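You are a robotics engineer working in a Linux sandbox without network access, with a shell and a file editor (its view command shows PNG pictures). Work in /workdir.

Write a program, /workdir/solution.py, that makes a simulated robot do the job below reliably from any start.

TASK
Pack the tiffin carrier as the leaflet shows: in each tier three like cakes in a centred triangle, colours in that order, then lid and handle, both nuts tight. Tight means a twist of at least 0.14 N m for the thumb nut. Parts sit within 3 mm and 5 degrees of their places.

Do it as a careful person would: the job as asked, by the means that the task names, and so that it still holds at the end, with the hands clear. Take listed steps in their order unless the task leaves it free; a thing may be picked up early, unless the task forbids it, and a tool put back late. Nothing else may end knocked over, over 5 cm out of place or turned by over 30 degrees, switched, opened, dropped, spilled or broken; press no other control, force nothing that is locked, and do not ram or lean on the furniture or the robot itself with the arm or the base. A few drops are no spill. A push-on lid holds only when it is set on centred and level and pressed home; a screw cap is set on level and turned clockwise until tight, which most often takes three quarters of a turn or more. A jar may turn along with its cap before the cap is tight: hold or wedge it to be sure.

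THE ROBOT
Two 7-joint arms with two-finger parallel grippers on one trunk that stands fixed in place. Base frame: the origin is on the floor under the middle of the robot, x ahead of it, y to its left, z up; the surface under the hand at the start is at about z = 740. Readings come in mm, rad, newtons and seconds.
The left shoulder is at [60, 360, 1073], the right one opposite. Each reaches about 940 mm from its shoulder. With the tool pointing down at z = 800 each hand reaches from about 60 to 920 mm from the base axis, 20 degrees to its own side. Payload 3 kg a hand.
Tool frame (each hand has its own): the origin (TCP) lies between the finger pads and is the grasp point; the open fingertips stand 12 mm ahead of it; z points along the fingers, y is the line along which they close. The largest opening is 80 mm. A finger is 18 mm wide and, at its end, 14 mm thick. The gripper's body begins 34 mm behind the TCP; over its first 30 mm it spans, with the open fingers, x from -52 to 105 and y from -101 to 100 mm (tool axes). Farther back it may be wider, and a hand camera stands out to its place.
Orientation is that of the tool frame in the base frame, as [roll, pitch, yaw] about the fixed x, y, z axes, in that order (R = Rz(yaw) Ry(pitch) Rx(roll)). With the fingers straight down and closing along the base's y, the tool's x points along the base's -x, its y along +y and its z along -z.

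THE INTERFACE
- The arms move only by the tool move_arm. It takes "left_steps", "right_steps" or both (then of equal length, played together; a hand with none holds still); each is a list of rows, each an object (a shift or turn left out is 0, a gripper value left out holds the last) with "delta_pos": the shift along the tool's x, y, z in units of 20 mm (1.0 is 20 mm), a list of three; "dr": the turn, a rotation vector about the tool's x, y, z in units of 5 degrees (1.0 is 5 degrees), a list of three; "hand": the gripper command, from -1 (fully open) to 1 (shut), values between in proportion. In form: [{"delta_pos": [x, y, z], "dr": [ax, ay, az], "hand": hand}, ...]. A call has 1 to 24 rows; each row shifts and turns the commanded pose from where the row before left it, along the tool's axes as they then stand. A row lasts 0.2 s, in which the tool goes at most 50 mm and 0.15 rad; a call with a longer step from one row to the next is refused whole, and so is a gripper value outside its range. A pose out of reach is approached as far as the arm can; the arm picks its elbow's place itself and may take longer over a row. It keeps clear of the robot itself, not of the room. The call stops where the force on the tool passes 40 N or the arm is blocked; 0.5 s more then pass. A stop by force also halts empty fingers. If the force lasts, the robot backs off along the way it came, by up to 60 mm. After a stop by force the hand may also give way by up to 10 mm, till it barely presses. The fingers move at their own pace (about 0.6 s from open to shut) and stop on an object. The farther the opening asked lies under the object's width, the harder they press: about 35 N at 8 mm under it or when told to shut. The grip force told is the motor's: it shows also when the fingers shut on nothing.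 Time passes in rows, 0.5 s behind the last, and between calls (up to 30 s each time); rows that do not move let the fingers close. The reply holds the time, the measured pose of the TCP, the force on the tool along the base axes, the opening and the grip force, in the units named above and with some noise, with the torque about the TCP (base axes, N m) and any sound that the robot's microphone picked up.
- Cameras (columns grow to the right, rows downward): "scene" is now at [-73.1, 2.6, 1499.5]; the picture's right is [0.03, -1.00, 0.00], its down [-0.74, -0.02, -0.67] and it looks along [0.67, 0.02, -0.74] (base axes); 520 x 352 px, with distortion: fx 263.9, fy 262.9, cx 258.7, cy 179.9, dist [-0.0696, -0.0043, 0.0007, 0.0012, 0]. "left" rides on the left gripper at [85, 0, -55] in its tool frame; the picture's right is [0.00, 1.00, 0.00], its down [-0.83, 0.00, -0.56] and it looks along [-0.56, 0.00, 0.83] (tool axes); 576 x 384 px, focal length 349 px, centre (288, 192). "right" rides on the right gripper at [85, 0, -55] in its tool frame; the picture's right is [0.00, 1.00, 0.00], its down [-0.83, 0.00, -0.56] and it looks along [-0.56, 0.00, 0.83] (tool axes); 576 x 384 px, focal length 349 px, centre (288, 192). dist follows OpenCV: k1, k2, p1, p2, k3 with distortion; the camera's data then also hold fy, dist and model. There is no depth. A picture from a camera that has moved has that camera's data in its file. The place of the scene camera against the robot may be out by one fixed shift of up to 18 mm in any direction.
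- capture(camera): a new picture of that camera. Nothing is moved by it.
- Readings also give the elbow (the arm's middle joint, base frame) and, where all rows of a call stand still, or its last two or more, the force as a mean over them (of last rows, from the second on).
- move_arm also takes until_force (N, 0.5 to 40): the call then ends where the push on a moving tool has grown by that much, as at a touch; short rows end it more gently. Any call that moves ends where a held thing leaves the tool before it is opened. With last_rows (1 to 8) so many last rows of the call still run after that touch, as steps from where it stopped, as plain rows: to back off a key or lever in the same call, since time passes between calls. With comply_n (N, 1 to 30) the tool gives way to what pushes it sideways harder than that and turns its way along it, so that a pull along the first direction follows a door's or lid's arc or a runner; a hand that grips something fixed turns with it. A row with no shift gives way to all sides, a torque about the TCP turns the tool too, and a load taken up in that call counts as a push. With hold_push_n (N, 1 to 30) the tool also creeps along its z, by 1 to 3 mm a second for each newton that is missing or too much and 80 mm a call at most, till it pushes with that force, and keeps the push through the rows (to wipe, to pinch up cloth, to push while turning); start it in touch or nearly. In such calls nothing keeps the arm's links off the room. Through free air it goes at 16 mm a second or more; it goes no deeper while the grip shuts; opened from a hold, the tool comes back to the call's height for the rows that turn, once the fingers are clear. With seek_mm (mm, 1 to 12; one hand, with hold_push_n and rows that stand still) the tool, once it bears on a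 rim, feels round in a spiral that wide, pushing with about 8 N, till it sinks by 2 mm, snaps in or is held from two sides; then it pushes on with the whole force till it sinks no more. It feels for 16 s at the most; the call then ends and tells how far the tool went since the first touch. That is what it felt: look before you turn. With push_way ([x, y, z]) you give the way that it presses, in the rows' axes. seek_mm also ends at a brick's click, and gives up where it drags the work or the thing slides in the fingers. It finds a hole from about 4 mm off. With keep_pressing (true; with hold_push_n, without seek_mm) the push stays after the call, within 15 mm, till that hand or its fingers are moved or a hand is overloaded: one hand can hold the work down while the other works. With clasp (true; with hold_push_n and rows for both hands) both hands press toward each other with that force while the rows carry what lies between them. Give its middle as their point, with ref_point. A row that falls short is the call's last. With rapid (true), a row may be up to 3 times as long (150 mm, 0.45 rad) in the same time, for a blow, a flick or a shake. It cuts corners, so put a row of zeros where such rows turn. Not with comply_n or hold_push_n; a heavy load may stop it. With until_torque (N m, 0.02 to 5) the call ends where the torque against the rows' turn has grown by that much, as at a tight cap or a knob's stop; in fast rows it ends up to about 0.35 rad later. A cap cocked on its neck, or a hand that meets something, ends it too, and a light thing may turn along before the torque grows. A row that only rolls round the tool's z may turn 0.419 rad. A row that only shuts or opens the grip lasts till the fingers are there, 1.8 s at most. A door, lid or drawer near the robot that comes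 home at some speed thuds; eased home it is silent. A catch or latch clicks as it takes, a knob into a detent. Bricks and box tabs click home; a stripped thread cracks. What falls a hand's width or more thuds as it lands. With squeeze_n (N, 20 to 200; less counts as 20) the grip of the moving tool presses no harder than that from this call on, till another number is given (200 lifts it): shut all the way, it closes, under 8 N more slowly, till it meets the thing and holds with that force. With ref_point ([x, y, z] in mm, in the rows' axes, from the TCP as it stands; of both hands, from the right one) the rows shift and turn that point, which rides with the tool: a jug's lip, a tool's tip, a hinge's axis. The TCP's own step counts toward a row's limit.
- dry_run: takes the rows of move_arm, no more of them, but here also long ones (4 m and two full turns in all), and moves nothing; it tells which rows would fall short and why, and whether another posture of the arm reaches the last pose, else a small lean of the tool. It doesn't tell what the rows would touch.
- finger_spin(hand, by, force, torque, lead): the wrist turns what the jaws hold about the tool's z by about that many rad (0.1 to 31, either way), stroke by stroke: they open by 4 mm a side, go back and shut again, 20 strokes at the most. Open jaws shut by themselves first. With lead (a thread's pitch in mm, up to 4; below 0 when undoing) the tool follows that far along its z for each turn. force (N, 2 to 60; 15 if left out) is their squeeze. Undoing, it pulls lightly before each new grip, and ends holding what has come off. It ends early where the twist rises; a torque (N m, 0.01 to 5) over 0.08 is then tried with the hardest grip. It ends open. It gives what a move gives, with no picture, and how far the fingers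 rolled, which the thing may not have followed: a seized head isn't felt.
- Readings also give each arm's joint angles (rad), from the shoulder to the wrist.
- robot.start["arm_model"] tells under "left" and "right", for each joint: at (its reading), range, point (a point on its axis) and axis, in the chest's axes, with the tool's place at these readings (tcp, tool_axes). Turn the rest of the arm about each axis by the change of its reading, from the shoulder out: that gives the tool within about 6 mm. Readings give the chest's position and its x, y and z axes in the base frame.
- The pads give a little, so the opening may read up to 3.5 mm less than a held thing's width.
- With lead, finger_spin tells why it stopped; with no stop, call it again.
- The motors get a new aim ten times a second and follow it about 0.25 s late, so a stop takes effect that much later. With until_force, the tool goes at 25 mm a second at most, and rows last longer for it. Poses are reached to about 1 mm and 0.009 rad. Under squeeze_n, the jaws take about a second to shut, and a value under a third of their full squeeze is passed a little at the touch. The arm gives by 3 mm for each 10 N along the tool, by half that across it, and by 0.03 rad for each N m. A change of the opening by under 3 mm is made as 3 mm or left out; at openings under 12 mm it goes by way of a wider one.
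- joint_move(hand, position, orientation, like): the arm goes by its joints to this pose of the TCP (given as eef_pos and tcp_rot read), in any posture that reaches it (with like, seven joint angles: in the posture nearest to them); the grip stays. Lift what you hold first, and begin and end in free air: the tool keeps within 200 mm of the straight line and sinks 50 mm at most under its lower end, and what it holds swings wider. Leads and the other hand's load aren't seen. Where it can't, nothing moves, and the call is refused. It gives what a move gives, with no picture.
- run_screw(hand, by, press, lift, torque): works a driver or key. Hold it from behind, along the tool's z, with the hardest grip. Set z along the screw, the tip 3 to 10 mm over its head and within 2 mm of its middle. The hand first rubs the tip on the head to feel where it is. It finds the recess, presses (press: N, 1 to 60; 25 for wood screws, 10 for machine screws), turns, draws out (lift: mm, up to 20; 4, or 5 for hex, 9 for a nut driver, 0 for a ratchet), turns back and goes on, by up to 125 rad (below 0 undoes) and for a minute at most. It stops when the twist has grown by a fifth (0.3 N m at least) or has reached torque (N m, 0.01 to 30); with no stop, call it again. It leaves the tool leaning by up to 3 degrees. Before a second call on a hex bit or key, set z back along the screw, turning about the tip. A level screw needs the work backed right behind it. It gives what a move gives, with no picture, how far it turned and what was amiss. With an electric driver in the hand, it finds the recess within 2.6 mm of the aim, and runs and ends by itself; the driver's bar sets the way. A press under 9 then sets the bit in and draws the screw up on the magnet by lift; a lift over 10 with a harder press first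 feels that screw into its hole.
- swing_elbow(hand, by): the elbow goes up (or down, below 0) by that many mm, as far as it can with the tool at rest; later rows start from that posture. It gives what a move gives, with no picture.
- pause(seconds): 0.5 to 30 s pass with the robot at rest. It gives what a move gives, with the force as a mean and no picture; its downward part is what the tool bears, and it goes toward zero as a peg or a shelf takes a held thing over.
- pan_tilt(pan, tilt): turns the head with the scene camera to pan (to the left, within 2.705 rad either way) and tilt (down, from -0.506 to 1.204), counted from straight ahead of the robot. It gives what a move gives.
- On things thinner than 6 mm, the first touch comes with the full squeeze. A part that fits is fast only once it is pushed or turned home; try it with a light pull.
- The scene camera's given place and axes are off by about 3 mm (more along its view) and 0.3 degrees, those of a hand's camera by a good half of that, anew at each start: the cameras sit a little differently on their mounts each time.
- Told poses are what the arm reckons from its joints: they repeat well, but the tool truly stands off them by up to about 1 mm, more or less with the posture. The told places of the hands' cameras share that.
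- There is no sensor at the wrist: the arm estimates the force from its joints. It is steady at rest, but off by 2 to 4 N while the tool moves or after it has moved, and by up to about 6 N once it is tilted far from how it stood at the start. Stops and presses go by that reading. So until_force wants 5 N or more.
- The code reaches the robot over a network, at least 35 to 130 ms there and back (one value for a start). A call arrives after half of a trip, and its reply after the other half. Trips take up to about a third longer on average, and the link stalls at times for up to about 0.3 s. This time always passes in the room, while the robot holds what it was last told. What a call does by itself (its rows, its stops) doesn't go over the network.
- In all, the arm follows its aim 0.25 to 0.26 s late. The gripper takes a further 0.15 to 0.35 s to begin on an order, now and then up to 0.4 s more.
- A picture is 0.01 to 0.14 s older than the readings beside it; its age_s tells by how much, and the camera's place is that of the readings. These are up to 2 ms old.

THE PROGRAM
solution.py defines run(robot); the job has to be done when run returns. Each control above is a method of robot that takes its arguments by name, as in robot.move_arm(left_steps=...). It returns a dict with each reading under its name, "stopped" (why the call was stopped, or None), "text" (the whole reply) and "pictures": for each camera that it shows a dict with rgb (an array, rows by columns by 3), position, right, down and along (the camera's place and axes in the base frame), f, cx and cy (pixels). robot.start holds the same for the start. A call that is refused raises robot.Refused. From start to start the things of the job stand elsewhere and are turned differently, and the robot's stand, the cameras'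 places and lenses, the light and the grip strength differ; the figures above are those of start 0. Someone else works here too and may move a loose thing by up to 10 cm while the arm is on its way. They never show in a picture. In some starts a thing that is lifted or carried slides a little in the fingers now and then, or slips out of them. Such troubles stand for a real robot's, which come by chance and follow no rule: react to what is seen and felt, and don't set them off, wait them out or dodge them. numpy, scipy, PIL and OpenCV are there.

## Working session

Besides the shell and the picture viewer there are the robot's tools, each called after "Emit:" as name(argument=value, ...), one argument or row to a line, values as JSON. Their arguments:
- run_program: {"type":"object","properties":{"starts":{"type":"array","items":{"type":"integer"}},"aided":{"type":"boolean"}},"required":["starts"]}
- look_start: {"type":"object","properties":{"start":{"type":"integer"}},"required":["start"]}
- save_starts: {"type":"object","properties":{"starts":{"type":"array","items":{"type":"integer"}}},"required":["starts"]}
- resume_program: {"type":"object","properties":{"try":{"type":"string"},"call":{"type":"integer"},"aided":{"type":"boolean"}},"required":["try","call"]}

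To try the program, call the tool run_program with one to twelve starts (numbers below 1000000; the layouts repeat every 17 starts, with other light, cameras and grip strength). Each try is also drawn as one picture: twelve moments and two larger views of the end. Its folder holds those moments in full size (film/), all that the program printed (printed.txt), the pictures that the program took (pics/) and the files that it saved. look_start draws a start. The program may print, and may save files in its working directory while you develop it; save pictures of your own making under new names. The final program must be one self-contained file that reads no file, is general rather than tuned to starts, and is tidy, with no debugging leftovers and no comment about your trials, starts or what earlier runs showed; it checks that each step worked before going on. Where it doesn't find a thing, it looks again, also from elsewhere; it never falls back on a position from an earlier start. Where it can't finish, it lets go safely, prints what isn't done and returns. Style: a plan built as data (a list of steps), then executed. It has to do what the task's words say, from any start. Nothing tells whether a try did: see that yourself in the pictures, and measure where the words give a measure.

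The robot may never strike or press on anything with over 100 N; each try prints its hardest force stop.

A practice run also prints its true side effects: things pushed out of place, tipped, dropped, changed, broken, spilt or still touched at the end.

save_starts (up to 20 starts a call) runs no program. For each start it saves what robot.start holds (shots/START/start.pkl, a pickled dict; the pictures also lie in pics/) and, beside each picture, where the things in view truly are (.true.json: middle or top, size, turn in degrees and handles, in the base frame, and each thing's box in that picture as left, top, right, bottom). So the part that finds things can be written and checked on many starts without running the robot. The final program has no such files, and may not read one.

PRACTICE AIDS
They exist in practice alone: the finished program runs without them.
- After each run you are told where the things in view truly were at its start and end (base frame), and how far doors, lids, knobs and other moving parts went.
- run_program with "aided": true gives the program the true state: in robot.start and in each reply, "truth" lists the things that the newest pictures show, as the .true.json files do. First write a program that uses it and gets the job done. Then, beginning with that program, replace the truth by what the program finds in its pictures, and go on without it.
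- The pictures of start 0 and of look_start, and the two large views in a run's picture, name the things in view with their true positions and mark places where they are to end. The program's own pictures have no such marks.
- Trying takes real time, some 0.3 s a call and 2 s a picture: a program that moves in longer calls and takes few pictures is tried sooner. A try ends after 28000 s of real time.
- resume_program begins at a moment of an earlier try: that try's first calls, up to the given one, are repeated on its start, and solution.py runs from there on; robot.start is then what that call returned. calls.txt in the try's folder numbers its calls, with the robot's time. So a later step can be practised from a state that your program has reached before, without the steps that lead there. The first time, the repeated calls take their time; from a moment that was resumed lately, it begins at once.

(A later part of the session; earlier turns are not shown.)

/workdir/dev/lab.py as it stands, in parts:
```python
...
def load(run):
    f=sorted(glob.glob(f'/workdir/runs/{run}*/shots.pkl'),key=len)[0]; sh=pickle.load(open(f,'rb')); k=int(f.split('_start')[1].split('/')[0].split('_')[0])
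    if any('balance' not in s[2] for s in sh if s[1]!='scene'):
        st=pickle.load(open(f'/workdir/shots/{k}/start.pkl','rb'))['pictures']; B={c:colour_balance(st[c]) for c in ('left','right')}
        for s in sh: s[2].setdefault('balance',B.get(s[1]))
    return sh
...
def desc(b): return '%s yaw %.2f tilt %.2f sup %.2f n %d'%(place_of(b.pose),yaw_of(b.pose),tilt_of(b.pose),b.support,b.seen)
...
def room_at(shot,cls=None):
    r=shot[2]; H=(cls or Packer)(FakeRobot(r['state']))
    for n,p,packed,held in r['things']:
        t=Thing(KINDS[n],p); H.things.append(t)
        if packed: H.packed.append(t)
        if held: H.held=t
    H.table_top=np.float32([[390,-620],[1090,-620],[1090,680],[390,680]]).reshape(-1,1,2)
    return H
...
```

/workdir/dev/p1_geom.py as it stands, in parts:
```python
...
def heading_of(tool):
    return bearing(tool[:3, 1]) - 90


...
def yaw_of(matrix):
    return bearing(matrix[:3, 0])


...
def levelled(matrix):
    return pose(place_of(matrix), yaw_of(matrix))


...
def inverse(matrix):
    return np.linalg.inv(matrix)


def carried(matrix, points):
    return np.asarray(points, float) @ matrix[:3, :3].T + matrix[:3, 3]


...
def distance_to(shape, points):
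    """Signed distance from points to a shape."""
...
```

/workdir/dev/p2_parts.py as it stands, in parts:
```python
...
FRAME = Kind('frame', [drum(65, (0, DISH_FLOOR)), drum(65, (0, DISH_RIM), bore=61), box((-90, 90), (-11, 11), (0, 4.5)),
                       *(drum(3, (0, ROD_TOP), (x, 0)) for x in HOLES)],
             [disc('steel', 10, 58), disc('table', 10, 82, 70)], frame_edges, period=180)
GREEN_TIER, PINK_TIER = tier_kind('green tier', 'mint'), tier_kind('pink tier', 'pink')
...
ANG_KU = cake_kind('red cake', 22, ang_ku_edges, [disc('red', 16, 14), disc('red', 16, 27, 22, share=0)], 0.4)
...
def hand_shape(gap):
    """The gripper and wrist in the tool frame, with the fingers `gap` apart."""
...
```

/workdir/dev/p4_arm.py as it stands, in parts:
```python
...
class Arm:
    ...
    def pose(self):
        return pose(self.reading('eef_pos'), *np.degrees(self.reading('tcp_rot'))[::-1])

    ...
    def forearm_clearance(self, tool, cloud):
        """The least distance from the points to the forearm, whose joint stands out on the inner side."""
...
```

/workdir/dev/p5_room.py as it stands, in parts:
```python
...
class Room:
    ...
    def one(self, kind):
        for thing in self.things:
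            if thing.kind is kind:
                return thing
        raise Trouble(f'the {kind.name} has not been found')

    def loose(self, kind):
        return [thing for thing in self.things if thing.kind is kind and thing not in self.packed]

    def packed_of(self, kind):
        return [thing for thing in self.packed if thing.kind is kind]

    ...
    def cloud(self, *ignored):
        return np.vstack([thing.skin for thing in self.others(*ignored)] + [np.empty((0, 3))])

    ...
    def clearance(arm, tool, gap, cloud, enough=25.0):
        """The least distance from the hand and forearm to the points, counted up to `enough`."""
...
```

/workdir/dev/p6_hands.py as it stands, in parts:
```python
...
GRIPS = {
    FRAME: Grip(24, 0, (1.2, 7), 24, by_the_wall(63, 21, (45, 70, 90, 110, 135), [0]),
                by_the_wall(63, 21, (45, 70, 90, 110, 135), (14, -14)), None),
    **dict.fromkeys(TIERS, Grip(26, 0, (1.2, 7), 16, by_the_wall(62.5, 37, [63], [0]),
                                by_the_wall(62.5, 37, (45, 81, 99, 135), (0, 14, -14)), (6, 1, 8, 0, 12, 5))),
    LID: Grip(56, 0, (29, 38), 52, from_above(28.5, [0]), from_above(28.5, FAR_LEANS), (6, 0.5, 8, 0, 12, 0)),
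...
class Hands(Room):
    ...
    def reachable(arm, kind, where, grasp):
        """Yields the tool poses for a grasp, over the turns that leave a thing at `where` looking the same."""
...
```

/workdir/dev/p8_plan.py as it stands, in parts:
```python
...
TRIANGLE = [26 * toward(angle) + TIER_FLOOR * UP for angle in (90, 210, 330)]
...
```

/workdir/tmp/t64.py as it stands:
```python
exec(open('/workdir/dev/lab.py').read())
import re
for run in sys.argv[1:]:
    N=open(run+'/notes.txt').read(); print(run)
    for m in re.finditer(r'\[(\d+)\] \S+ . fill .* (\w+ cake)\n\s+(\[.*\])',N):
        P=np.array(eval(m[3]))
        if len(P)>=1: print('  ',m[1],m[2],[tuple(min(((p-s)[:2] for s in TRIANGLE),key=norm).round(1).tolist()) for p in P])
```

```bash
cd /workdir && grep -n "" runs/064_start111/notes.txt | sed -n '/red cake/,$p' | cut -c1-170 | grep -v "^[0-9]*: *red cake.*in hand" | head -90
```

```text
57:[53] 555s l fill gap 80.0 grip 0.0 Fz -0.3 red cake
58:        []
59:        0
60:[55] 574s r under gap 52.0 grip 0.1 Fz 0.0 red cake [ 669.43 -239.68  740.  ] yaw 0.0 in hand [-0.71 -0.13 68.9 ] tilt 0.0 sup 1.00/216
62:[55] 595s r taken gap 34.6 grip 0.9 Fz -1.2 red cake [ 669.07 -239.7   740.  ] yaw 0.0 in hand [ 0.49 -0.12 19.  ] tilt 0.0 sup 1.00/216
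63:        20.93
64:[56] 602s r sight gap 34.6 grip 0.9 Fz -0.5 red cake [616.07  98.91 938.6 ] yaw 96.6 in hand [ 0.49  0.   19.  ] tilt 0.3 sup 1.00/216
67:[56] 602s l carrier gap 80.0 grip 0.1 Fz 0.3 frame [610.1  123.12 740.8 ] yaw -43.7  tilt 0.2 sup 0.82/194
68:        green tier [609.55 122.51 748.11] yaw -43.6  tilt 0.1 sup 0.96/372
69:[57] 606s r sight gap 34.6 grip 0.7 Fz -0.3 red cake [617.38  97.37 806.8 ] yaw 96.5 in hand [ 0.49  0.01 17.6 ] tilt 0.4 sup 1.00/216
72:[57] 606s l carrier gap 80.0 grip 0.0 Fz 0.4 frame [610.3  123.17 741.09] yaw -43.8  tilt 0.2 sup 0.84/96
73:        green tier [609.61 122.53 748.01] yaw -43.7  tilt 0.0 sup 0.90/209
74:[57] 611s r seated gap 34.6 grip 0.9 Fz -0.5 [ 22.75 -13.16   7.43]
75:[59] 636s l carrier gap 80.0 grip 0.1 Fz 0.3 frame [608.31 124.61 741.2 ] yaw -43.9  tilt 0.2 sup 0.70/353
76:        green tier [608.79 125.2  749.79] yaw -43.4  tilt 0.1 sup 0.93/695
77:        red cake [616.18  98.66 756.01] yaw -43.7  tilt 0.0 sup 1.00/132
78:[59] 636s l fill gap 80.0 grip 0.1 Fz 0.3 red cake
79:        [[23.6, -14.2, 6.2]]
80:        0
81:[61] 655s l under gap 52.0 grip 0.0 Fz 0.9 red cake [470.63  -8.   740.  ] yaw -0.0 in hand [-7.73 -0.29 69.48] tilt 0.0 sup 1.00/187
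83:[61] 667s l taken gap 35.4 grip 0.9 Fz 1.6 red cake [470.71  -7.72 740.  ] yaw 0.0 in hand [-2.    0.51 19.7 ] tilt 0.0 sup 1.00/187
84:        23.68
85:[62] 672s l sight gap 35.4 grip 0.8 Fz -0.5 red cake [584.62 131.72 939.3 ] yaw 6.4 in hand [-2.  -0.  19.7] tilt 0.1 sup 1.00/187
88:[62] 672s l carrier gap 35.4 grip 0.8 Fz -0.5 frame [607.76 123.85 740.96] yaw -42.6  tilt 0.1 sup 0.82/171
89:        green tier [607.84 125.85 749.55] yaw -43.2  tilt 0.2 sup 0.88/333
90:[63] 676s l sight gap 35.4 grip 1.2 Fz 1.4 red cake [581.78 132.32 808.39] yaw 6.9 in hand [-1.99 -0.   19.61] tilt 0.2 sup 1.00/187
93:[63] 676s l carrier gap 35.4 grip 1.2 Fz 1.4 frame [608.27 124.33 740.8 ] yaw -42.3 in hand [-37.62  -1.5   83.35] tilt 0.1 sup 0.66/80
94:        green tier [608.11 125.66 750.88] yaw -43.3 in hand [-35.94  -0.28  73.39] tilt 0.4 sup 0.79/171
95:[63] 682s l seated gap 35.4 grip 0.6 Fz 0.4 [-22.78 -13.33   7.59]
96:[65] 701s l carrier gap 80.0 grip 0.0 Fz 0.2 frame [607.89 124.25 740.86] yaw -42.7  tilt 0.2 sup 0.95/462
97:        green tier [607.81 126.09 750.35] yaw -42.9  tilt 0.5 sup 0.97/726
98:        red cake [615.14  99.46 758.88] yaw -43.5  tilt 0.0 sup 1.00/144
99:        red cake [582.8  131.34 758.88] yaw -43.3  tilt 0.0 sup 1.00/132
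100:[65] 701s l fill gap 80.0 grip 0.0 Fz 0.2 red cake
101:        [[23.5, -14.5, 8.5], [-21.9, -13.2, 8.5]]
102:        0
103:[67] 714s l under gap 52.0 grip 0.1 Fz 0.7 red cake [816.25 166.91 740.  ] yaw 0.0 in hand [ 6.67  0.71 68.79] tilt 0.0 sup 1.00/216
105:[68] 727s l taken gap 35.4 grip 0.4 Fz 1.0 red cake [815.49 166.88 740.  ] yaw 0.0 in hand [ 2.08 -0.07 19.59] tilt 0.0 sup 1.00/216
106:        34.83
107:[70] 732s l sight gap 35.4 grip 0.5 Fz -0.4 red cake [625.66 145.38 938.7 ] yaw -63.0 in hand [ 2.08 -0.   19.59] tilt 0.2 sup 1.00/216
110:[70] 732s l carrier gap 35.4 grip 0.5 Fz -0.4 frame [608.33 124.51 740.71] yaw -42.6  tilt 0.1 sup 0.94/311
111:        green tier [607.55 126.15 750.43] yaw -42.0  tilt 0.6 sup 0.86/333
112:[72] 737s l sight gap 35.4 grip 0.5 Fz 0.8 red cake [624.91 145.98 809.4 ] yaw -62.1 in hand [ 1.87 -0.01 18.01] tilt 0.3 sup 1.00/216
115:[72] 737s l carrier gap 35.4 grip 0.5 Fz 0.8 frame [608.15 124.52 740.57] yaw -42.4 in hand [-16.07   2.15  89.8 ] tilt 0.1 sup 0.72/103
116:        green tier [607.87 126.66 749.85] yaw -42.3 in hand [-15.89   0.47  80.41] tilt 0.7 sup 0.58/193
117:TROUBLE 736.7 the carrier is not where it was
118:[85] 816s l carrier gap 80.0 grip 0.1 Fz 1.1 frame [608.23 124.09 740.76] yaw -42.7  tilt 0.0 sup 0.93/442
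119:        green tier [607.79 126.35 750.1 ] yaw -42.9  tilt 0.8 sup 0.96/721
120:[87] 823s l carrier gap 80.0 grip 0.0 Fz -0.1 frame [607.95 124.32 740.88] yaw -42.7  tilt 0.1 sup 0.95/452
121:        green tier [607.65 126.61 750.25] yaw -42.9  tilt 1.0 sup 0.98/717
122:        red cake [615.1   99.64 758.1 ] yaw -43.5  tilt 0.0 sup 1.00/144
123:        red cake [582.73 131.57 758.1 ] yaw -43.2  tilt 0.0 sup 1.00/132
124:[87] 823s l fill gap 80.0 grip 0.0 Fz -0.1 red cake
125:        [[23.8, -14.7, 7.8], [-21.6, -13.3, 7.8]]
126:        0
127:[87] 823s l staging gap 80.0 grip 0.0 Fz -0.1 red cake [739.6 299.9 740. ] yaw -0.0  tilt 0.0 sup 1.00/216
128:TROUBLE 858.2 there is no way to fetch the red cake
129:[100] 938s l carrier gap 80.0 grip 0.1 Fz 0.1 frame [607.93 124.15 740.99] yaw -42.7  tilt 0.1 sup 0.94/453
130:        green tier [607.54 126.51 750.36] yaw -42.9  tilt 1.1 sup 0.97/713
131:[102] 945s l carrier gap 80.0 grip 0.1 Fz -0.7 frame [608.05 124.15 740.97] yaw -42.7  tilt 0.1 sup 0.95/451
132:        green tier [607.65 126.48 750.32] yaw -42.9  tilt 1.2 sup 0.96/705
133:        red cake [615.15  99.36 758.36] yaw -43.5  tilt 0.0 sup 1.00/144
134:        red cake [582.73 131.3  758.36] yaw -43.2  tilt 0.0 sup 1.00/132
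135:[102] 945s l fill gap 80.0 grip 0.1 Fz -0.7 red cake
136:        [[24.0, -14.8, 8.0], [-21.5, -13.4, 8.0]]
137:        1
138:[104] 967s r under gap 40.6 grip 0.1 Fz -0.5 red cake [615.74  98.41 758.36] yaw -0.0 in hand [-0.09 -0.6  69.24] tilt 0.0 sup 1.00/144
140:[104] 979s r taken gap 35.0 grip 0.9 Fz 0.1 red cake [615.81  98.68 758.32] yaw -0.0 in hand [-0.08  1.39 18.98] tilt 0.0 sup 1.00/144
141:        75.94
142:[106] 984s r sight gap 35.0 grip 0.4 Fz -1.3 red cake [615.22 101.03 939.02] yaw 7.3 in hand [-0.08  0.   18.98] tilt 0.1 sup 1.00/144
145:[106] 984s l carrier gap 80.0 grip 0.0 Fz 0.1 frame [609.56 122.81 740.87] yaw -43.4  tilt 0.1 sup 0.86/198
146:        green tier [609.3  124.75 751.13] yaw -43.7  tilt 1.3 sup 0.97/373
147:[108] 988s r sight gap 35.0 grip 0.3 Fz -1.8 red cake [616.32 100.21 809.99] yaw 6.4 in hand [-0.08  0.01 19.81] tilt 0.1 sup 1.00/144
150:[108] 988s l carrier gap 80.0 grip 0.1 Fz -0.7 frame [610.01 123.11 741.1 ] yaw -43.9  tilt 0.2 sup 0.81/98
151:        green tier [609.63 124.98 750.53] yaw -43.8  tilt 1.5 sup 0.88/208
152:[108] 991s r seated gap 35.0 grip 1.0 Fz -0.5 [ 22.54 -12.81   9.04]
153:[110] 1007s l carrier gap 80.0 grip 0.1 Fz 0.0 frame [609.37 122.83 740.66] yaw -43.4  tilt 0.2 sup 0.87/462
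154:        green tier [609.24 125.35 750.52] yaw -43.7  tilt 1.6 sup 0.97/725
155:        red cake [584.45 130.48 758.53] yaw -44.2  tilt 0.0 sup 1.00/144
156:        red cake [616.2   98.93 758.53] yaw -43.8  tilt 0.0 sup 1.00/132
157:[110] 1007s l fill gap 80.0 grip 0.1 Fz 0.0 red cake
158:        [[-21.5, -13.4, 8.0], [23.3, -14.3, 8.0]]
159:        0
160:[110] 1007s l staging gap 80.0 grip 0.1 Fz 0.0 red cake [739.42 300.02 740.  ] yaw -0.0  tilt 0.0 sup 1.00/216
161:TROUBLE 1046.4 there is no way to fetch the red cake
162:[123] 1126s l carrier gap 80.0 grip 0.0 Fz 0.6 frame [608.98 123.89 740.83] yaw -43.2  tilt 0.2 sup 0.94/448
163:        green tier [608.63 126.39 750.53] yaw -43.4  tilt 1.7 sup 0.97/702
164:[125] 1134s l carrier gap 80.0 grip 0.1 Fz -0.6 frame [608.94 123.97 740.8 ] yaw -43.2  tilt 0.2 sup 0.93/452
165:        green tier [608.66 126.3  750.6 ] yaw -43.3  tilt 1.8 sup 0.97/703
166:        red cake [583.92 130.85 758.53] yaw -43.9  tilt 0.0 sup 1.00/132
```

```bash
cd /workdir && cat > tmp/t103.py <<'E'
exec(open('/workdir/dev/lab.py').read())
sh=load('064_start111')
for i in (66,88):
    H=room_at(sh[i]); base=H.one(GREEN_TIER); cake=H.loose(ANG_KU)[0]
    print(i,desc(base),desc(H.one(FRAME)),cake.place,[t.place for t in H.packed_of(ANG_KU)])
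    for seat in TRIANGLE[:1]:
        goal=levelled(base.pose)@pose(seat); cloud=H.cloud(cake)
        for arm in H.arms:
            for g,grasp in enumerate(GRIPS[ANG_KU].fine):
                R=[]
                for cost,tool in H.reachable(arm,ANG_KU,goal,grasp):
                    cl={t.kind.name+str(k):min(distance_to(hand_shape(41),carried(inverse(tool),t.skin)).min(),99) for k,t in enumerate(H.packed)}
                    R.append((min(H.clearance(arm,tool,41,cloud),25),round(heading_of(tool)-yaw_of(base.pose))%360,round(arm.forearm_clearance(tool,cloud),1),{k:round(float(v),1) for k,v in cl.items()}))
                R.sort(key=lambda r:-r[0]); print(arm.side,g,len(R),[(round(float(r[0]),1),)+r[1:] for r in R[:1]])
E
python3 tmp/t103.py
```

```text
66 [607.81 126.09 750.35] yaw -42.91 tilt 0.49 sup 0.00 n 0 [607.89 124.25 740.86] yaw -42.72 tilt 0.18 sup 0.00 n 0 [816.41 166.07 740.  ] [array([615.14,  99.46, 758.88]), array([582.8 , 131.34, 758.88])]
left 0 30 [(-3.6, 0, np.float64(4.4), {'frame0': 10.6, 'green tier1': -2.4, 'red cake2': -2.0, 'red cake3': -3.6})]
left 1 30 [(1.2, 270, np.float64(8.9), {'frame0': 3.8, 'green tier1': 1.2, 'red cake2': 12.4, 'red cake3': 11.1})]
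left 2 30 [(1.2, 90, np.float64(8.9), {'frame0': 4.3, 'green tier1': 1.2, 'red cake2': 12.4, 'red cake3': 11.1})]
left 3 30 [(-3.4, 10, np.float64(4.6), {'frame0': -3.4, 'green tier1': -2.4, 'red cake2': -3.3, 'red cake3': -2.0})]
left 4 30 [(-3.3, 190, np.float64(4.6), {'frame0': 12.5, 'green tier1': -2.4, 'red cake2': -3.3, 'red cake3': -2.0})]
right 0 31 [(-3.6, 0, np.float64(9.4), {'frame0': 10.6, 'green tier1': -2.4, 'red cake2': -2.0, 'red cake3': -3.6})]
right 1 31 [(1.2, 270, np.float64(11.0), {'frame0': 3.8, 'green tier1': 1.2, 'red cake2': 12.4, 'red cake3': 11.1})]
right 2 31 [(1.2, 90, np.float64(11.0), {'frame0': 4.3, 'green tier1': 1.2, 'red cake2': 12.4, 'red cake3': 11.1})]
right 3 31 [(-3.4, 10, np.float64(10.1), {'frame0': -3.4, 'green tier1': -2.4, 'red cake2': -3.3, 'red cake3': -2.0})]
right 4 31 [(-3.3, 190, np.float64(10.1), {'frame0': 12.5, 'green tier1': -2.4, 'red cake2': -3.3, 'red cake3': -2.0})]
88 [607.65 126.61 750.25] yaw -42.86 tilt 0.95 sup 0.00 n 0 [607.95 124.32 740.88] yaw -42.74 tilt 0.10 sup 0.00 n 0 [739.6 299.9 740. ] [array([615.1 ,  99.64, 758.1 ]), array([582.73, 131.57, 758.1 ])]
left 0 30 [(-3.9, 0, np.float64(4.4), {'frame0': 10.7, 'green tier1': -2.5, 'red cake2': -1.9, 'red cake3': -3.9})]
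left 1 30 [(0.8, 270, np.float64(8.9), {'frame0': 4.1, 'green tier1': 0.8, 'red cake2': 12.6, 'red cake3': 11.2})]
left 2 30 [(0.8, 90, np.float64(8.9), {'frame0': 4.4, 'green tier1': 0.8, 'red cake2': 12.6, 'red cake3': 11.2})]
left 3 30 [(-3.2, 10, np.float64(4.7), {'frame0': -3.2, 'green tier1': -2.4, 'red cake2': -3.1, 'red cake3': -2.3})]
left 4 30 [(-3.1, 190, np.float64(4.7), {'frame0': 12.4, 'green tier1': -2.4, 'red cake2': -3.1, 'red cake3': -2.3})]
right 0 31 [(-3.9, 0, np.float64(9.4), {'frame0': 10.7, 'green tier1': -2.5, 'red cake2': -1.9, 'red cake3': -3.9})]
right 1 31 [(0.8, 270, np.float64(11.1), {'frame0': 4.1, 'green tier1': 0.8, 'red cake2': 12.6, 'red cake3': 11.2})]
right 2 31 [(0.8, 90, np.float64(11.1), {'frame0': 4.4, 'green tier1': 0.8, 'red cake2': 12.6, 'red cake3': 11.2})]
right 3 31 [(-3.2, 10, np.float64(10.2), {'frame0': -3.2, 'green tier1': -2.4, 'red cake2': -3.1, 'red cake3': -2.3})]
right 4 31 [(-3.1, 190, np.float64(10.2), {'frame0': 12.4, 'green tier1': -2.4, 'red cake2': -3.1, 'red cake3': -2.3})]
```

```bash
cd /workdir && for d in runs/064_start1*; do echo $d; grep -B2 -A2 -E "n2 \[0.0\].*(gap [1-6]\.[0-9] grip|passed)" $d/log.txt | sed 's/<[a-z]* joints allow[^>]*>//; s/<stops so far[^>]*>//' | grep -A3 "until_force': 6" | cut -c1-200 | head -24; done 2>/dev/null | head -120
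```

```text
runs/064_start102
runs/064_start103
[19] 116.7 l move_arm n11  {'until_force': 6} -> [607.3  54.9 760.5] h -97.6 t 0.1 F [-0.3 -0.8  1.7] M [ 0.04 -0.11  0.08] gap 23.5 grip 0.1 stopped in row 8 (left hand): the force on the tool change
[19] 117.6 l move_arm n2 [0.0]  -> [607.9  55.7 761.3] h -97.5 t 0.2 F [ 0.  -0.6  0.1] M [-0.1   0.13  0.12] gap 13.7 grip 1.9 stopped in row 1 (left hand): the force on the tool passed its limit at 
[19] 118.5 l move_arm n2 [22.7]  -> [607.9  55.4 761.3] h -97.6 t 0.2 F [-0.2 -0.9  0.4] M [ 0.03 -0.01  0.22] gap 23.2 grip 0.1   
[19] 120.2 l move_arm n5   -> [607.6  55.1 883.9] h -97.6 t 0.2 F [-0.5 -0.9  0.6] M [0.12 0.   0.21] gap 23.2 grip 0.0   
--
[30] 197.6 r move_arm n11  {'until_force': 6} -> [609.   55.8 760.1] h 82.5 t 0.3 F [-1.1  1.   2.3] M [-0.16 -0.09 -0.06] gap 24.1 grip 0.1 stopped in row 7 (right hand): the force on the tool change
[30] 199.0 r move_arm n2 [0.0]  -> [607.8  56.3 760.1] h 82.5 t 0.3 F [-2.9  1.8  0.5] M [-0.19 -0.1   0.03] gap 4.2 grip 21.7   
[30] 200.0 r move_arm n2   -> [607.9  56.3 760.1] h 82.5 t 0.3 F [-2.9  2.2  0.2] M [-0.18 -0.09  0.02] gap 4.2 grip 21.8   
[30] 202.1 r move_arm n4   -> [594.6  68.6 760.5] h 82.4 t 0.3 F [-1.9 -0.5 -0.6] M [ 0.08 -0.1  -0.11] gap 4.2 grip 21.7   
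runs/064_start104
[22] 155.8 r move_arm n10  {'until_force': 6} -> [614.6 -11.5 759.7] h -269.9 t 0.4 F [0.1 0.4 0.5] M [-0.02  0.07 -0.07] gap 23.6 grip 0.0 stopped in row 8 (right hand): the force on the tool changed
[22] 157.2 r move_arm n2 [0.0]  -> [613.2 -11.5 759.8] h 90.0 t 0.4 F [-0.8 -0.8  0.3] M [ 0.17 -0.01 -0.07] gap 4.2 grip 36.5  
[22] 158.2 r move_arm n2   -> [613.2 -11.5 759.8] h 90.0 t 0.4 F [-1.  -0.9  0.3] M [ 0.21  0.   -0.07] gap 4.2 grip 37.3  
[22] 160.2 r move_arm n3   -> [599.   -7.3 760.1] h -269.9 t 0.4 F [ 2.9 -1.2  0. ] M [ 0.33  0.26 -0.06] gap 4.2 grip 36.6  
runs/064_start105
[22] 179.0 l move_arm n10  {'until_force': 6} -> [702.2 110.9 760.2] h -108.3 t 0.1 F [ 0.2  0.7 -0.5] M [-0.05 -0.03 -0.22] gap 23.9 grip 0.1 stopped in row 8 (left hand): the force on the tool chang
[22] 180.4 l move_arm n2 [0.0]  -> [701.9 111.1 760.3] h -108.2 t 0.1 F [-3.4  1.3 -1. ] M [-0.01 -0.26 -0.15] gap 4.2 grip 37.1  
[22] 181.4 l move_arm n2   -> [701.9 111.1 760.3] h -108.2 t 0.1 F [-1.9  0.7 -1.2] M [-0.1  -0.25 -0.18] gap 4.2 grip 36.9  
[22] 183.6 l move_arm n4   -> [704.7  93.6 761.1] h -108.3 t 0.1 F [-0.1  0.8 -1.2] M [ 0.06  0.17 -0.21] gap 4.2 grip 36.7  
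--
[28] 283.2 r move_arm n10  {'until_force': 6} -> [723.3  -8.7 760.3] h 72.7 t 0.2 F [ 2.6 -2.1 -0.1] M [-0.01  0.38 -0.05] gap 24.1 grip 0.0 stopped in row 9 (right hand): the force on the tool change
[28] 284.6 r move_arm n2 [0.0]  -> [723.2  -8.8 760.4] h 72.5 t 0.3 F [ 1.9 -2.5 -0.2] M [-0.06  0.35 -0.24] gap 4.2 grip 37.0  
[28] 285.7 r move_arm n2   -> [723.2  -8.8 760.4] h 72.5 t 0.3 F [ 2.  -2.7 -0.2] M [-0.01  0.37 -0.25] gap 4.2 grip 37.0  
[28] 287.8 r move_arm n4   -> [719.4   7.7 760.7] h 72.7 t 0.3 F [ 0.8 -1.  -1.8] M [ 0.15  0.28 -0.32] gap 4.0 grip 36.8  
--
[31] 334.6 r move_arm n10  {'until_force': 6} -> [709.7  46.6 760.1] h -245.3 t 0.3 F [ 2.3 -0.1  0.3] M [-0.16  0.41 -0.11] gap 23.7 grip 0.0 stopped in row 8 (right hand): the force on the tool chan
[31] 336.0 r move_arm n2 [0.0]  -> [709.6  46.7 760.2] h -245.4 t 0.3 F [ 2.2 -0.3  0.7] M [-0.16  0.47 -0.34] gap 4.2 grip 37.1  
[31] 337.0 r move_arm n2   -> [709.6  46.7 760.2] h -245.4 t 0.3 F [ 2.1 -0.2  0.8] M [-0.12  0.47 -0.35] gap 4.2 grip 36.6  
[31] 338.2 r move_arm n3   -> [709.   32.3 760.4] h -249.8 t 0.1 F [-0.1  0.5 -1.7] M [-0.12  0.37 -0.09] gap 4.2 grip 37.3  
--
[50] 552.2 r move_arm n10  {'until_force': 6} -> [741.2 -67.7 762.3] h 49.7 t 14.1 F [-0.4 -1.4  1.1] M [ 0.01 -0.02 -0.23] gap 24.4 grip 0.2 stopped in row 7 (right hand): the force on the tool chang
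[50] 553.3 r move_arm n2 [0.0]  -> [740.9 -68.  762.2] h 49.5 t 14.1 F [-1.3 -1.6  1.4] M [ 0.09  0.36 -0.22] gap 4.2 grip 36.9 stopped in row 1 (right hand): the force on the tool passed its limit at
[50] 554.5 r move_arm n2 [13.2]  -> [740.9 -68.  762.3] h 49.5 t 14.1 F [ 0.7 -1.7  1.3] M [ 0.22  0.13 -0.13] gap 13.1 grip 0.1   
[50] 556.2 r move_arm n5   -> [740.4 -67.4 899. ] h 49.5 t 14.1 F [ 1.1 -1.5 -1. ] M [ 0.22  0.05 -0.26] gap 13.1 grip 0.0   
--
[60] 622.5 r move_arm n11  {'until_force': 6} -> [741.3 -67.5 762.2] h 52.1 t 14.1 F [ 0.2 -1.7  0.2] M [ 0.28  0.09 -0.15] gap 23.8 grip 0.0 stopped in row 9 (right hand): the force on the tool chang
[60] 623.9 r move_arm n2 [0.0]  -> [741.1 -67.8 762.2] h 52.0 t 14.1 F [-0.5 -3.3 -0.8] M [ 0.28  0.06 -0.17] gap 4.2 grip 36.9   
[60] 624.9 r move_arm n2   -> [741.1 -67.7 762.2] h 52.0 t 14.1 F [-0.5 -3.4 -0.9] M [ 0.23  0.1  -0.18] gap 4.2 grip 36.7   
[60] 627.1 r move_arm n4   -> [739.6 -50.1 762.6] h 51.8 t 14.2 F [-1.9 -0.9  0.5] M [ 0.12  0.06 -0.2 ] gap 3.9 grip 36.7   
runs/064_start106
[26] 214.1 r move_arm n11  {'until_force': 6} -> [613.1  -7.3 760.1] h -269.4 t 0.1 F [-0.3 -0.6  1.2] M [ 0.03 -0.12  0.11] gap 24.1 grip 0.1 stopped in row 9 (right hand): the force on the tool chan
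[26] 215.4 r move_arm n2 [0.0]  -> [613.2  -7.3 760.1] h -269.5 t 0.1 F [-0.4 -0.5  1.2] M [ 0.03 -0.11  0.04] gap 4.4 grip 20.7  
[26] 216.4 r move_arm n2   -> [613.2  -7.3 760.1] h -269.5 t 0.1 F [-0.2 -0.6  1.1] M [ 0.03 -0.09  0.04] gap 4.4 grip 20.9  
[26] 218.5 r move_arm n4   -> [595.5  -7.5 760.2] h -269.4 t 0.1 F [-1.1 -0.1  1.1] M [-0.11 -0.06  0.12] gap 4.4 grip 21.1  
runs/064_start107
[19] 110.5 r move_arm n11  {'until_force': 6} -> [609.5  75.2 762.3] h -225.5 t 13.6 F [2.4 1.6 3. ] M [0.02 0.17 0.25] gap 24.3 grip 0.6 stopped in row 8 (right hand): the force on the tool changed b
[19] 111.8 r move_arm n2 [0.0]  -> [608.8  75.  762.4] h -225.5 t 13.7 F [2.6 1.3 2.5] M [0.16 0.16 0.25] gap 3.0 grip 34.1  
[19] 112.8 r move_arm n2   -> [608.8  75.  762.4] h -225.5 t 13.7 F [2.6 1.2 2.6] M [0.15 0.17 0.25] gap 3.0 grip 34.2  
[19] 114.4 r move_arm n5   -> [613.2  67.7 762.4] h -214.3 t 13.7 F [2.2 0.4 2.6] M [ 0.02  0.34 -0.07] gap 3.0 grip 34.2  
runs/064_start108
[19] 105.4 r move_arm n10  {'until_force': 6} -> [661.6  -4.2 760.1] h -215.4 t 0.1 F [ 0.7 -1.   0.7] M [ 0.26 -0.15  0.21] gap 24.3 grip 0.0 stopped in row 8 (right hand): the force on the tool chan
[19] 106.5 r move_arm n2 [0.0]  -> [660.6  -4.4 759.9] h -215.6 t 0.1 F [ 1.1 -0.3  1.1] M [ 0.26 -0.05  0.02] gap 4.2 grip 31.7  
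[19] 107.5 r move_arm n2   -> [660.6  -4.5 759.9] h -215.6 t 0.1 F [ 1.  -0.5  1. ] M [ 0.28 -0.05  0.02] gap 4.2 grip 31.7  
[19] 109.0 r move_arm n5   -> [646.5   3.8 760. ] h -226.3 t 0.0 F [-0.6  0.8  0.6] M [ 0.47 -0.09  0.12] gap 4.2 grip 32.1  
runs/064_start109
[19] 102.9 r move_arm n11  {'until_force': 6} -> [681.9 -42.  761.9] h -205.4 t 14.0 F [0.2 1.6 1.7] M [-0.16  0.09 -0.22] gap 24.4 grip 0.2 stopped in row 8 (right hand): the force on the tool change
[19] 104.3 r move_arm n2 [0.0]  -> [682.1 -42.2 761.9] h -205.6 t 14.0 F [0.8 1.1 1.4] M [-0.27  0.03 -0.37] gap 4.1 grip 28.1  
[19] 105.2 r move_arm n2   -> [682.1 -42.2 761.9] h -205.6 t 14.0 F [1.  0.9 1.4] M [-0.28  0.05 -0.37] gap 4.1 grip 27.9  
[19] 107.1 r move_arm n3   -> [668.4 -36.  762.6] h -205.6 t 14.0 F [ 1.6 -0.1 -2. ] M [-0.03  0.12 -0.21] gap 4.1 grip 28.0  
runs/064_start110
runs/064_start111
[22] 167.4 l move_arm n10  {'until_force': 6} -> [609.4 142.2 760.4] h -87.4 t 0.1 F [ 1.2  0.8 -0.4] M [-0.13  0.04 -0.02] gap 24.5 grip 0.1 stopped in row 9 (left hand): the force on the tool change
[22] 168.8 l move_arm n2 [0.0]  -> [608.6 142.  760.7] h -87.5 t 0.1 F [1.5 1.9 0.6] M [-0.24  0.09 -0.07] gap 4.5 grip 21.6  
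[22] 169.8 l move_arm n2   -> [608.6 142.  760.7] h -87.5 t 0.1 F [1.4 1.9 0.4] M [-0.25  0.09 -0.07] gap 4.5 grip 22.1  
[22] 172.0 l move_arm n4   -> [613.4 146.6 760.8] h -80.4 t 0.2 F [1.1 0.4 0.2] M [-0.02  0.03 -0.07] gap 4.5 grip 21.3  
--
[34] 357.9 l move_arm n11  {'until_force': 6} -> [692.6 161.2 760.7] h 2.2 t 0.2 F [-2.2  1.8  5.1] M [-0.03  0.01  0.03] gap 24.0 grip 0.1 stopped in row 8 (left hand): the force on the tool changed 
[34] 359.5 l move_arm n2 [0.0]  -> [692.7 161.2 760.7] h 2.2 t 0.2 F [-0.2  1.6  0.6] M [-0.19  0.   -0.08] gap 2.9 grip 21.9  
[34] 360.5 l move_arm n2   -> [692.7 161.2 760.7] h 2.2 t 0.2 F [-0.4  1.5  0.4] M [-0.18 -0.22 -0.05] gap 2.9 grip 23.0  
[34] 362.7 l move_arm n4   -> [681.6 146.9 761.9] h 2.3 t 0.3 F [ 0.2  1.5 -1.4] M [-0.21  0.19  0.03] gap 2.9 grip 21.6  
```

```bash
cd /workdir && for d in runs/064_start1*; do echo $d; grep -h TROUBLE $d/notes.txt | cut -c1-220 | head -6; done; python3 tmp/t64.py runs/064_start10[2-9] | grep -E "\(.*\(.*\(|runs" | cut -c1-150
```

```text
runs/064_start102
runs/064_start103
TROUBLE 117.6 the left fingers stopped: stopped in row 1 (left hand): the force on the tool passed its limit at 40 N (the readings are from after the stop); the commanded pose is now the measured one
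runs/064_start104
TROUBLE 1268.5 the carrier is not where it was
runs/064_start105
TROUBLE 373.1 there is no way to fetch the green cake
TROUBLE 553.3 the right fingers stopped: stopped in row 1 (right hand): the force on the tool passed its limit at 40 N (the readings are from after the stop); the commanded pose is now the measured one
TROUBLE 637.8 the right arm stopped short: stopped in row 4 (right hand): the held thing left the tool; the commanded pose is now the measured one
TROUBLE 723.3 the left arm stopped short: stopped in row 3 (left hand): the force on the tool passed its limit at 40 N (the readings are from after the stop); the commanded pose is now the measured one
TROUBLE 1886.0 the left arm stopped short: stopped in row 4 (left hand): the held thing left the tool; the commanded pose is now the measured one
TROUBLE 2482.8 the thumb nut is not seen on its rod
runs/064_start106
runs/064_start107
runs/064_start108
runs/064_start109
TROUBLE 1058.1 the left arm stopped short: stopped in row 9 (left hand): the held thing left the tool; the commanded pose is now the measured one
runs/064_start110
runs/064_start111
TROUBLE 736.7 the carrier is not where it was
TROUBLE 858.2 there is no way to fetch the red cake
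TROUBLE 1046.4 there is no way to fetch the red cake
TROUBLE 1168.7 there is no way to fetch the red cake
TROUBLE 1291.9 there is no way to fetch the red cake
TROUBLE 1414.8 there is no way to fetch the red cake
runs/064_start102
   55 red cake [(0.1, -0.1), (1.4, 0.1), (0.1, -0.9)]
   83 green cake [(-0.0, 0.4), (0.4, -1.2), (-0.2, -2.3)]
   90 green cake [(0.1, 0.3), (0.3, -1.2), (-0.2, 0.3)]
   120 yellow cake [(-0.2, -0.9), (-0.4, -0.2), (-0.6, -1.2)]
runs/064_start103
   69 red cake [(-0.7, 0.1), (0.3, -0.4), (-0.1, -1.6)]
   99 green cake [(-0.1, -0.3), (-0.1, -0.4), (-0.1, -1.0)]
   125 yellow cake [(-0.0, 0.4), (0.3, -0.2), (0.9, -1.0)]
runs/064_start104
   64 red cake [(1.0, -0.5), (0.3, 0.3), (-0.4, 0.1)]
   94 green cake [(0.4, -0.1), (-0.2, -0.5), (0.1, 0.5)]
   123 yellow cake [(0.5, 0.9), (0.7, 0.0), (-0.9, -0.2)]
runs/064_start105
   126 red cake [(0.2, 0.0), (0.5, 0.4), (1.0, -0.4)]
   157 green cake [(1.2, 0.1), (-0.1, -0.9), (0.9, -0.8)]
   189 yellow cake [(-0.3, 0.1), (-0.2, 0.0), (0.6, -0.8)]
runs/064_start106
   69 red cake [(0.0, 1.3), (-0.7, 0.0), (-0.3, -0.4)]
   101 green cake [(-0.3, -0.1), (-0.3, -0.8), (-1.9, 0.2)]
   132 yellow cake [(-0.5, 0.0), (0.5, 0.0), (-0.1, -1.3)]
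runs/064_start107
   58 red cake [(1.7, -0.8), (0.0, 0.0), (1.3, -1.9)]
   66 red cake [(1.7, -0.8), (0.0, 0.0), (1.0, 0.0)]
   96 green cake [(0.1, 0.1), (0.2, 1.0), (0.6, -0.4)]
   123 yellow cake [(0.7, 0.8), (-0.4, 0.5), (0.7, -1.4)]
runs/064_start108
   60 red cake [(-0.4, 0.0), (0.8, 0.1), (-0.0, -1.1)]
   91 green cake [(-0.2, -0.6), (1.2, 0.5), (0.4, -0.8)]
   119 yellow cake [(0.4, 0.0), (0.7, -0.9), (0.4, 0.0)]
runs/064_start109
   59 red cake [(-0.8, 0.3), (0.5, -0.4), (-0.3, 0.2)]
   87 green cake [(-0.5, -0.7), (-0.3, -0.9), (0.2, -0.1)]
   117 yellow cake [(0.3, -0.2), (-0.2, -0.1), (-0.1, -0.4)]
```

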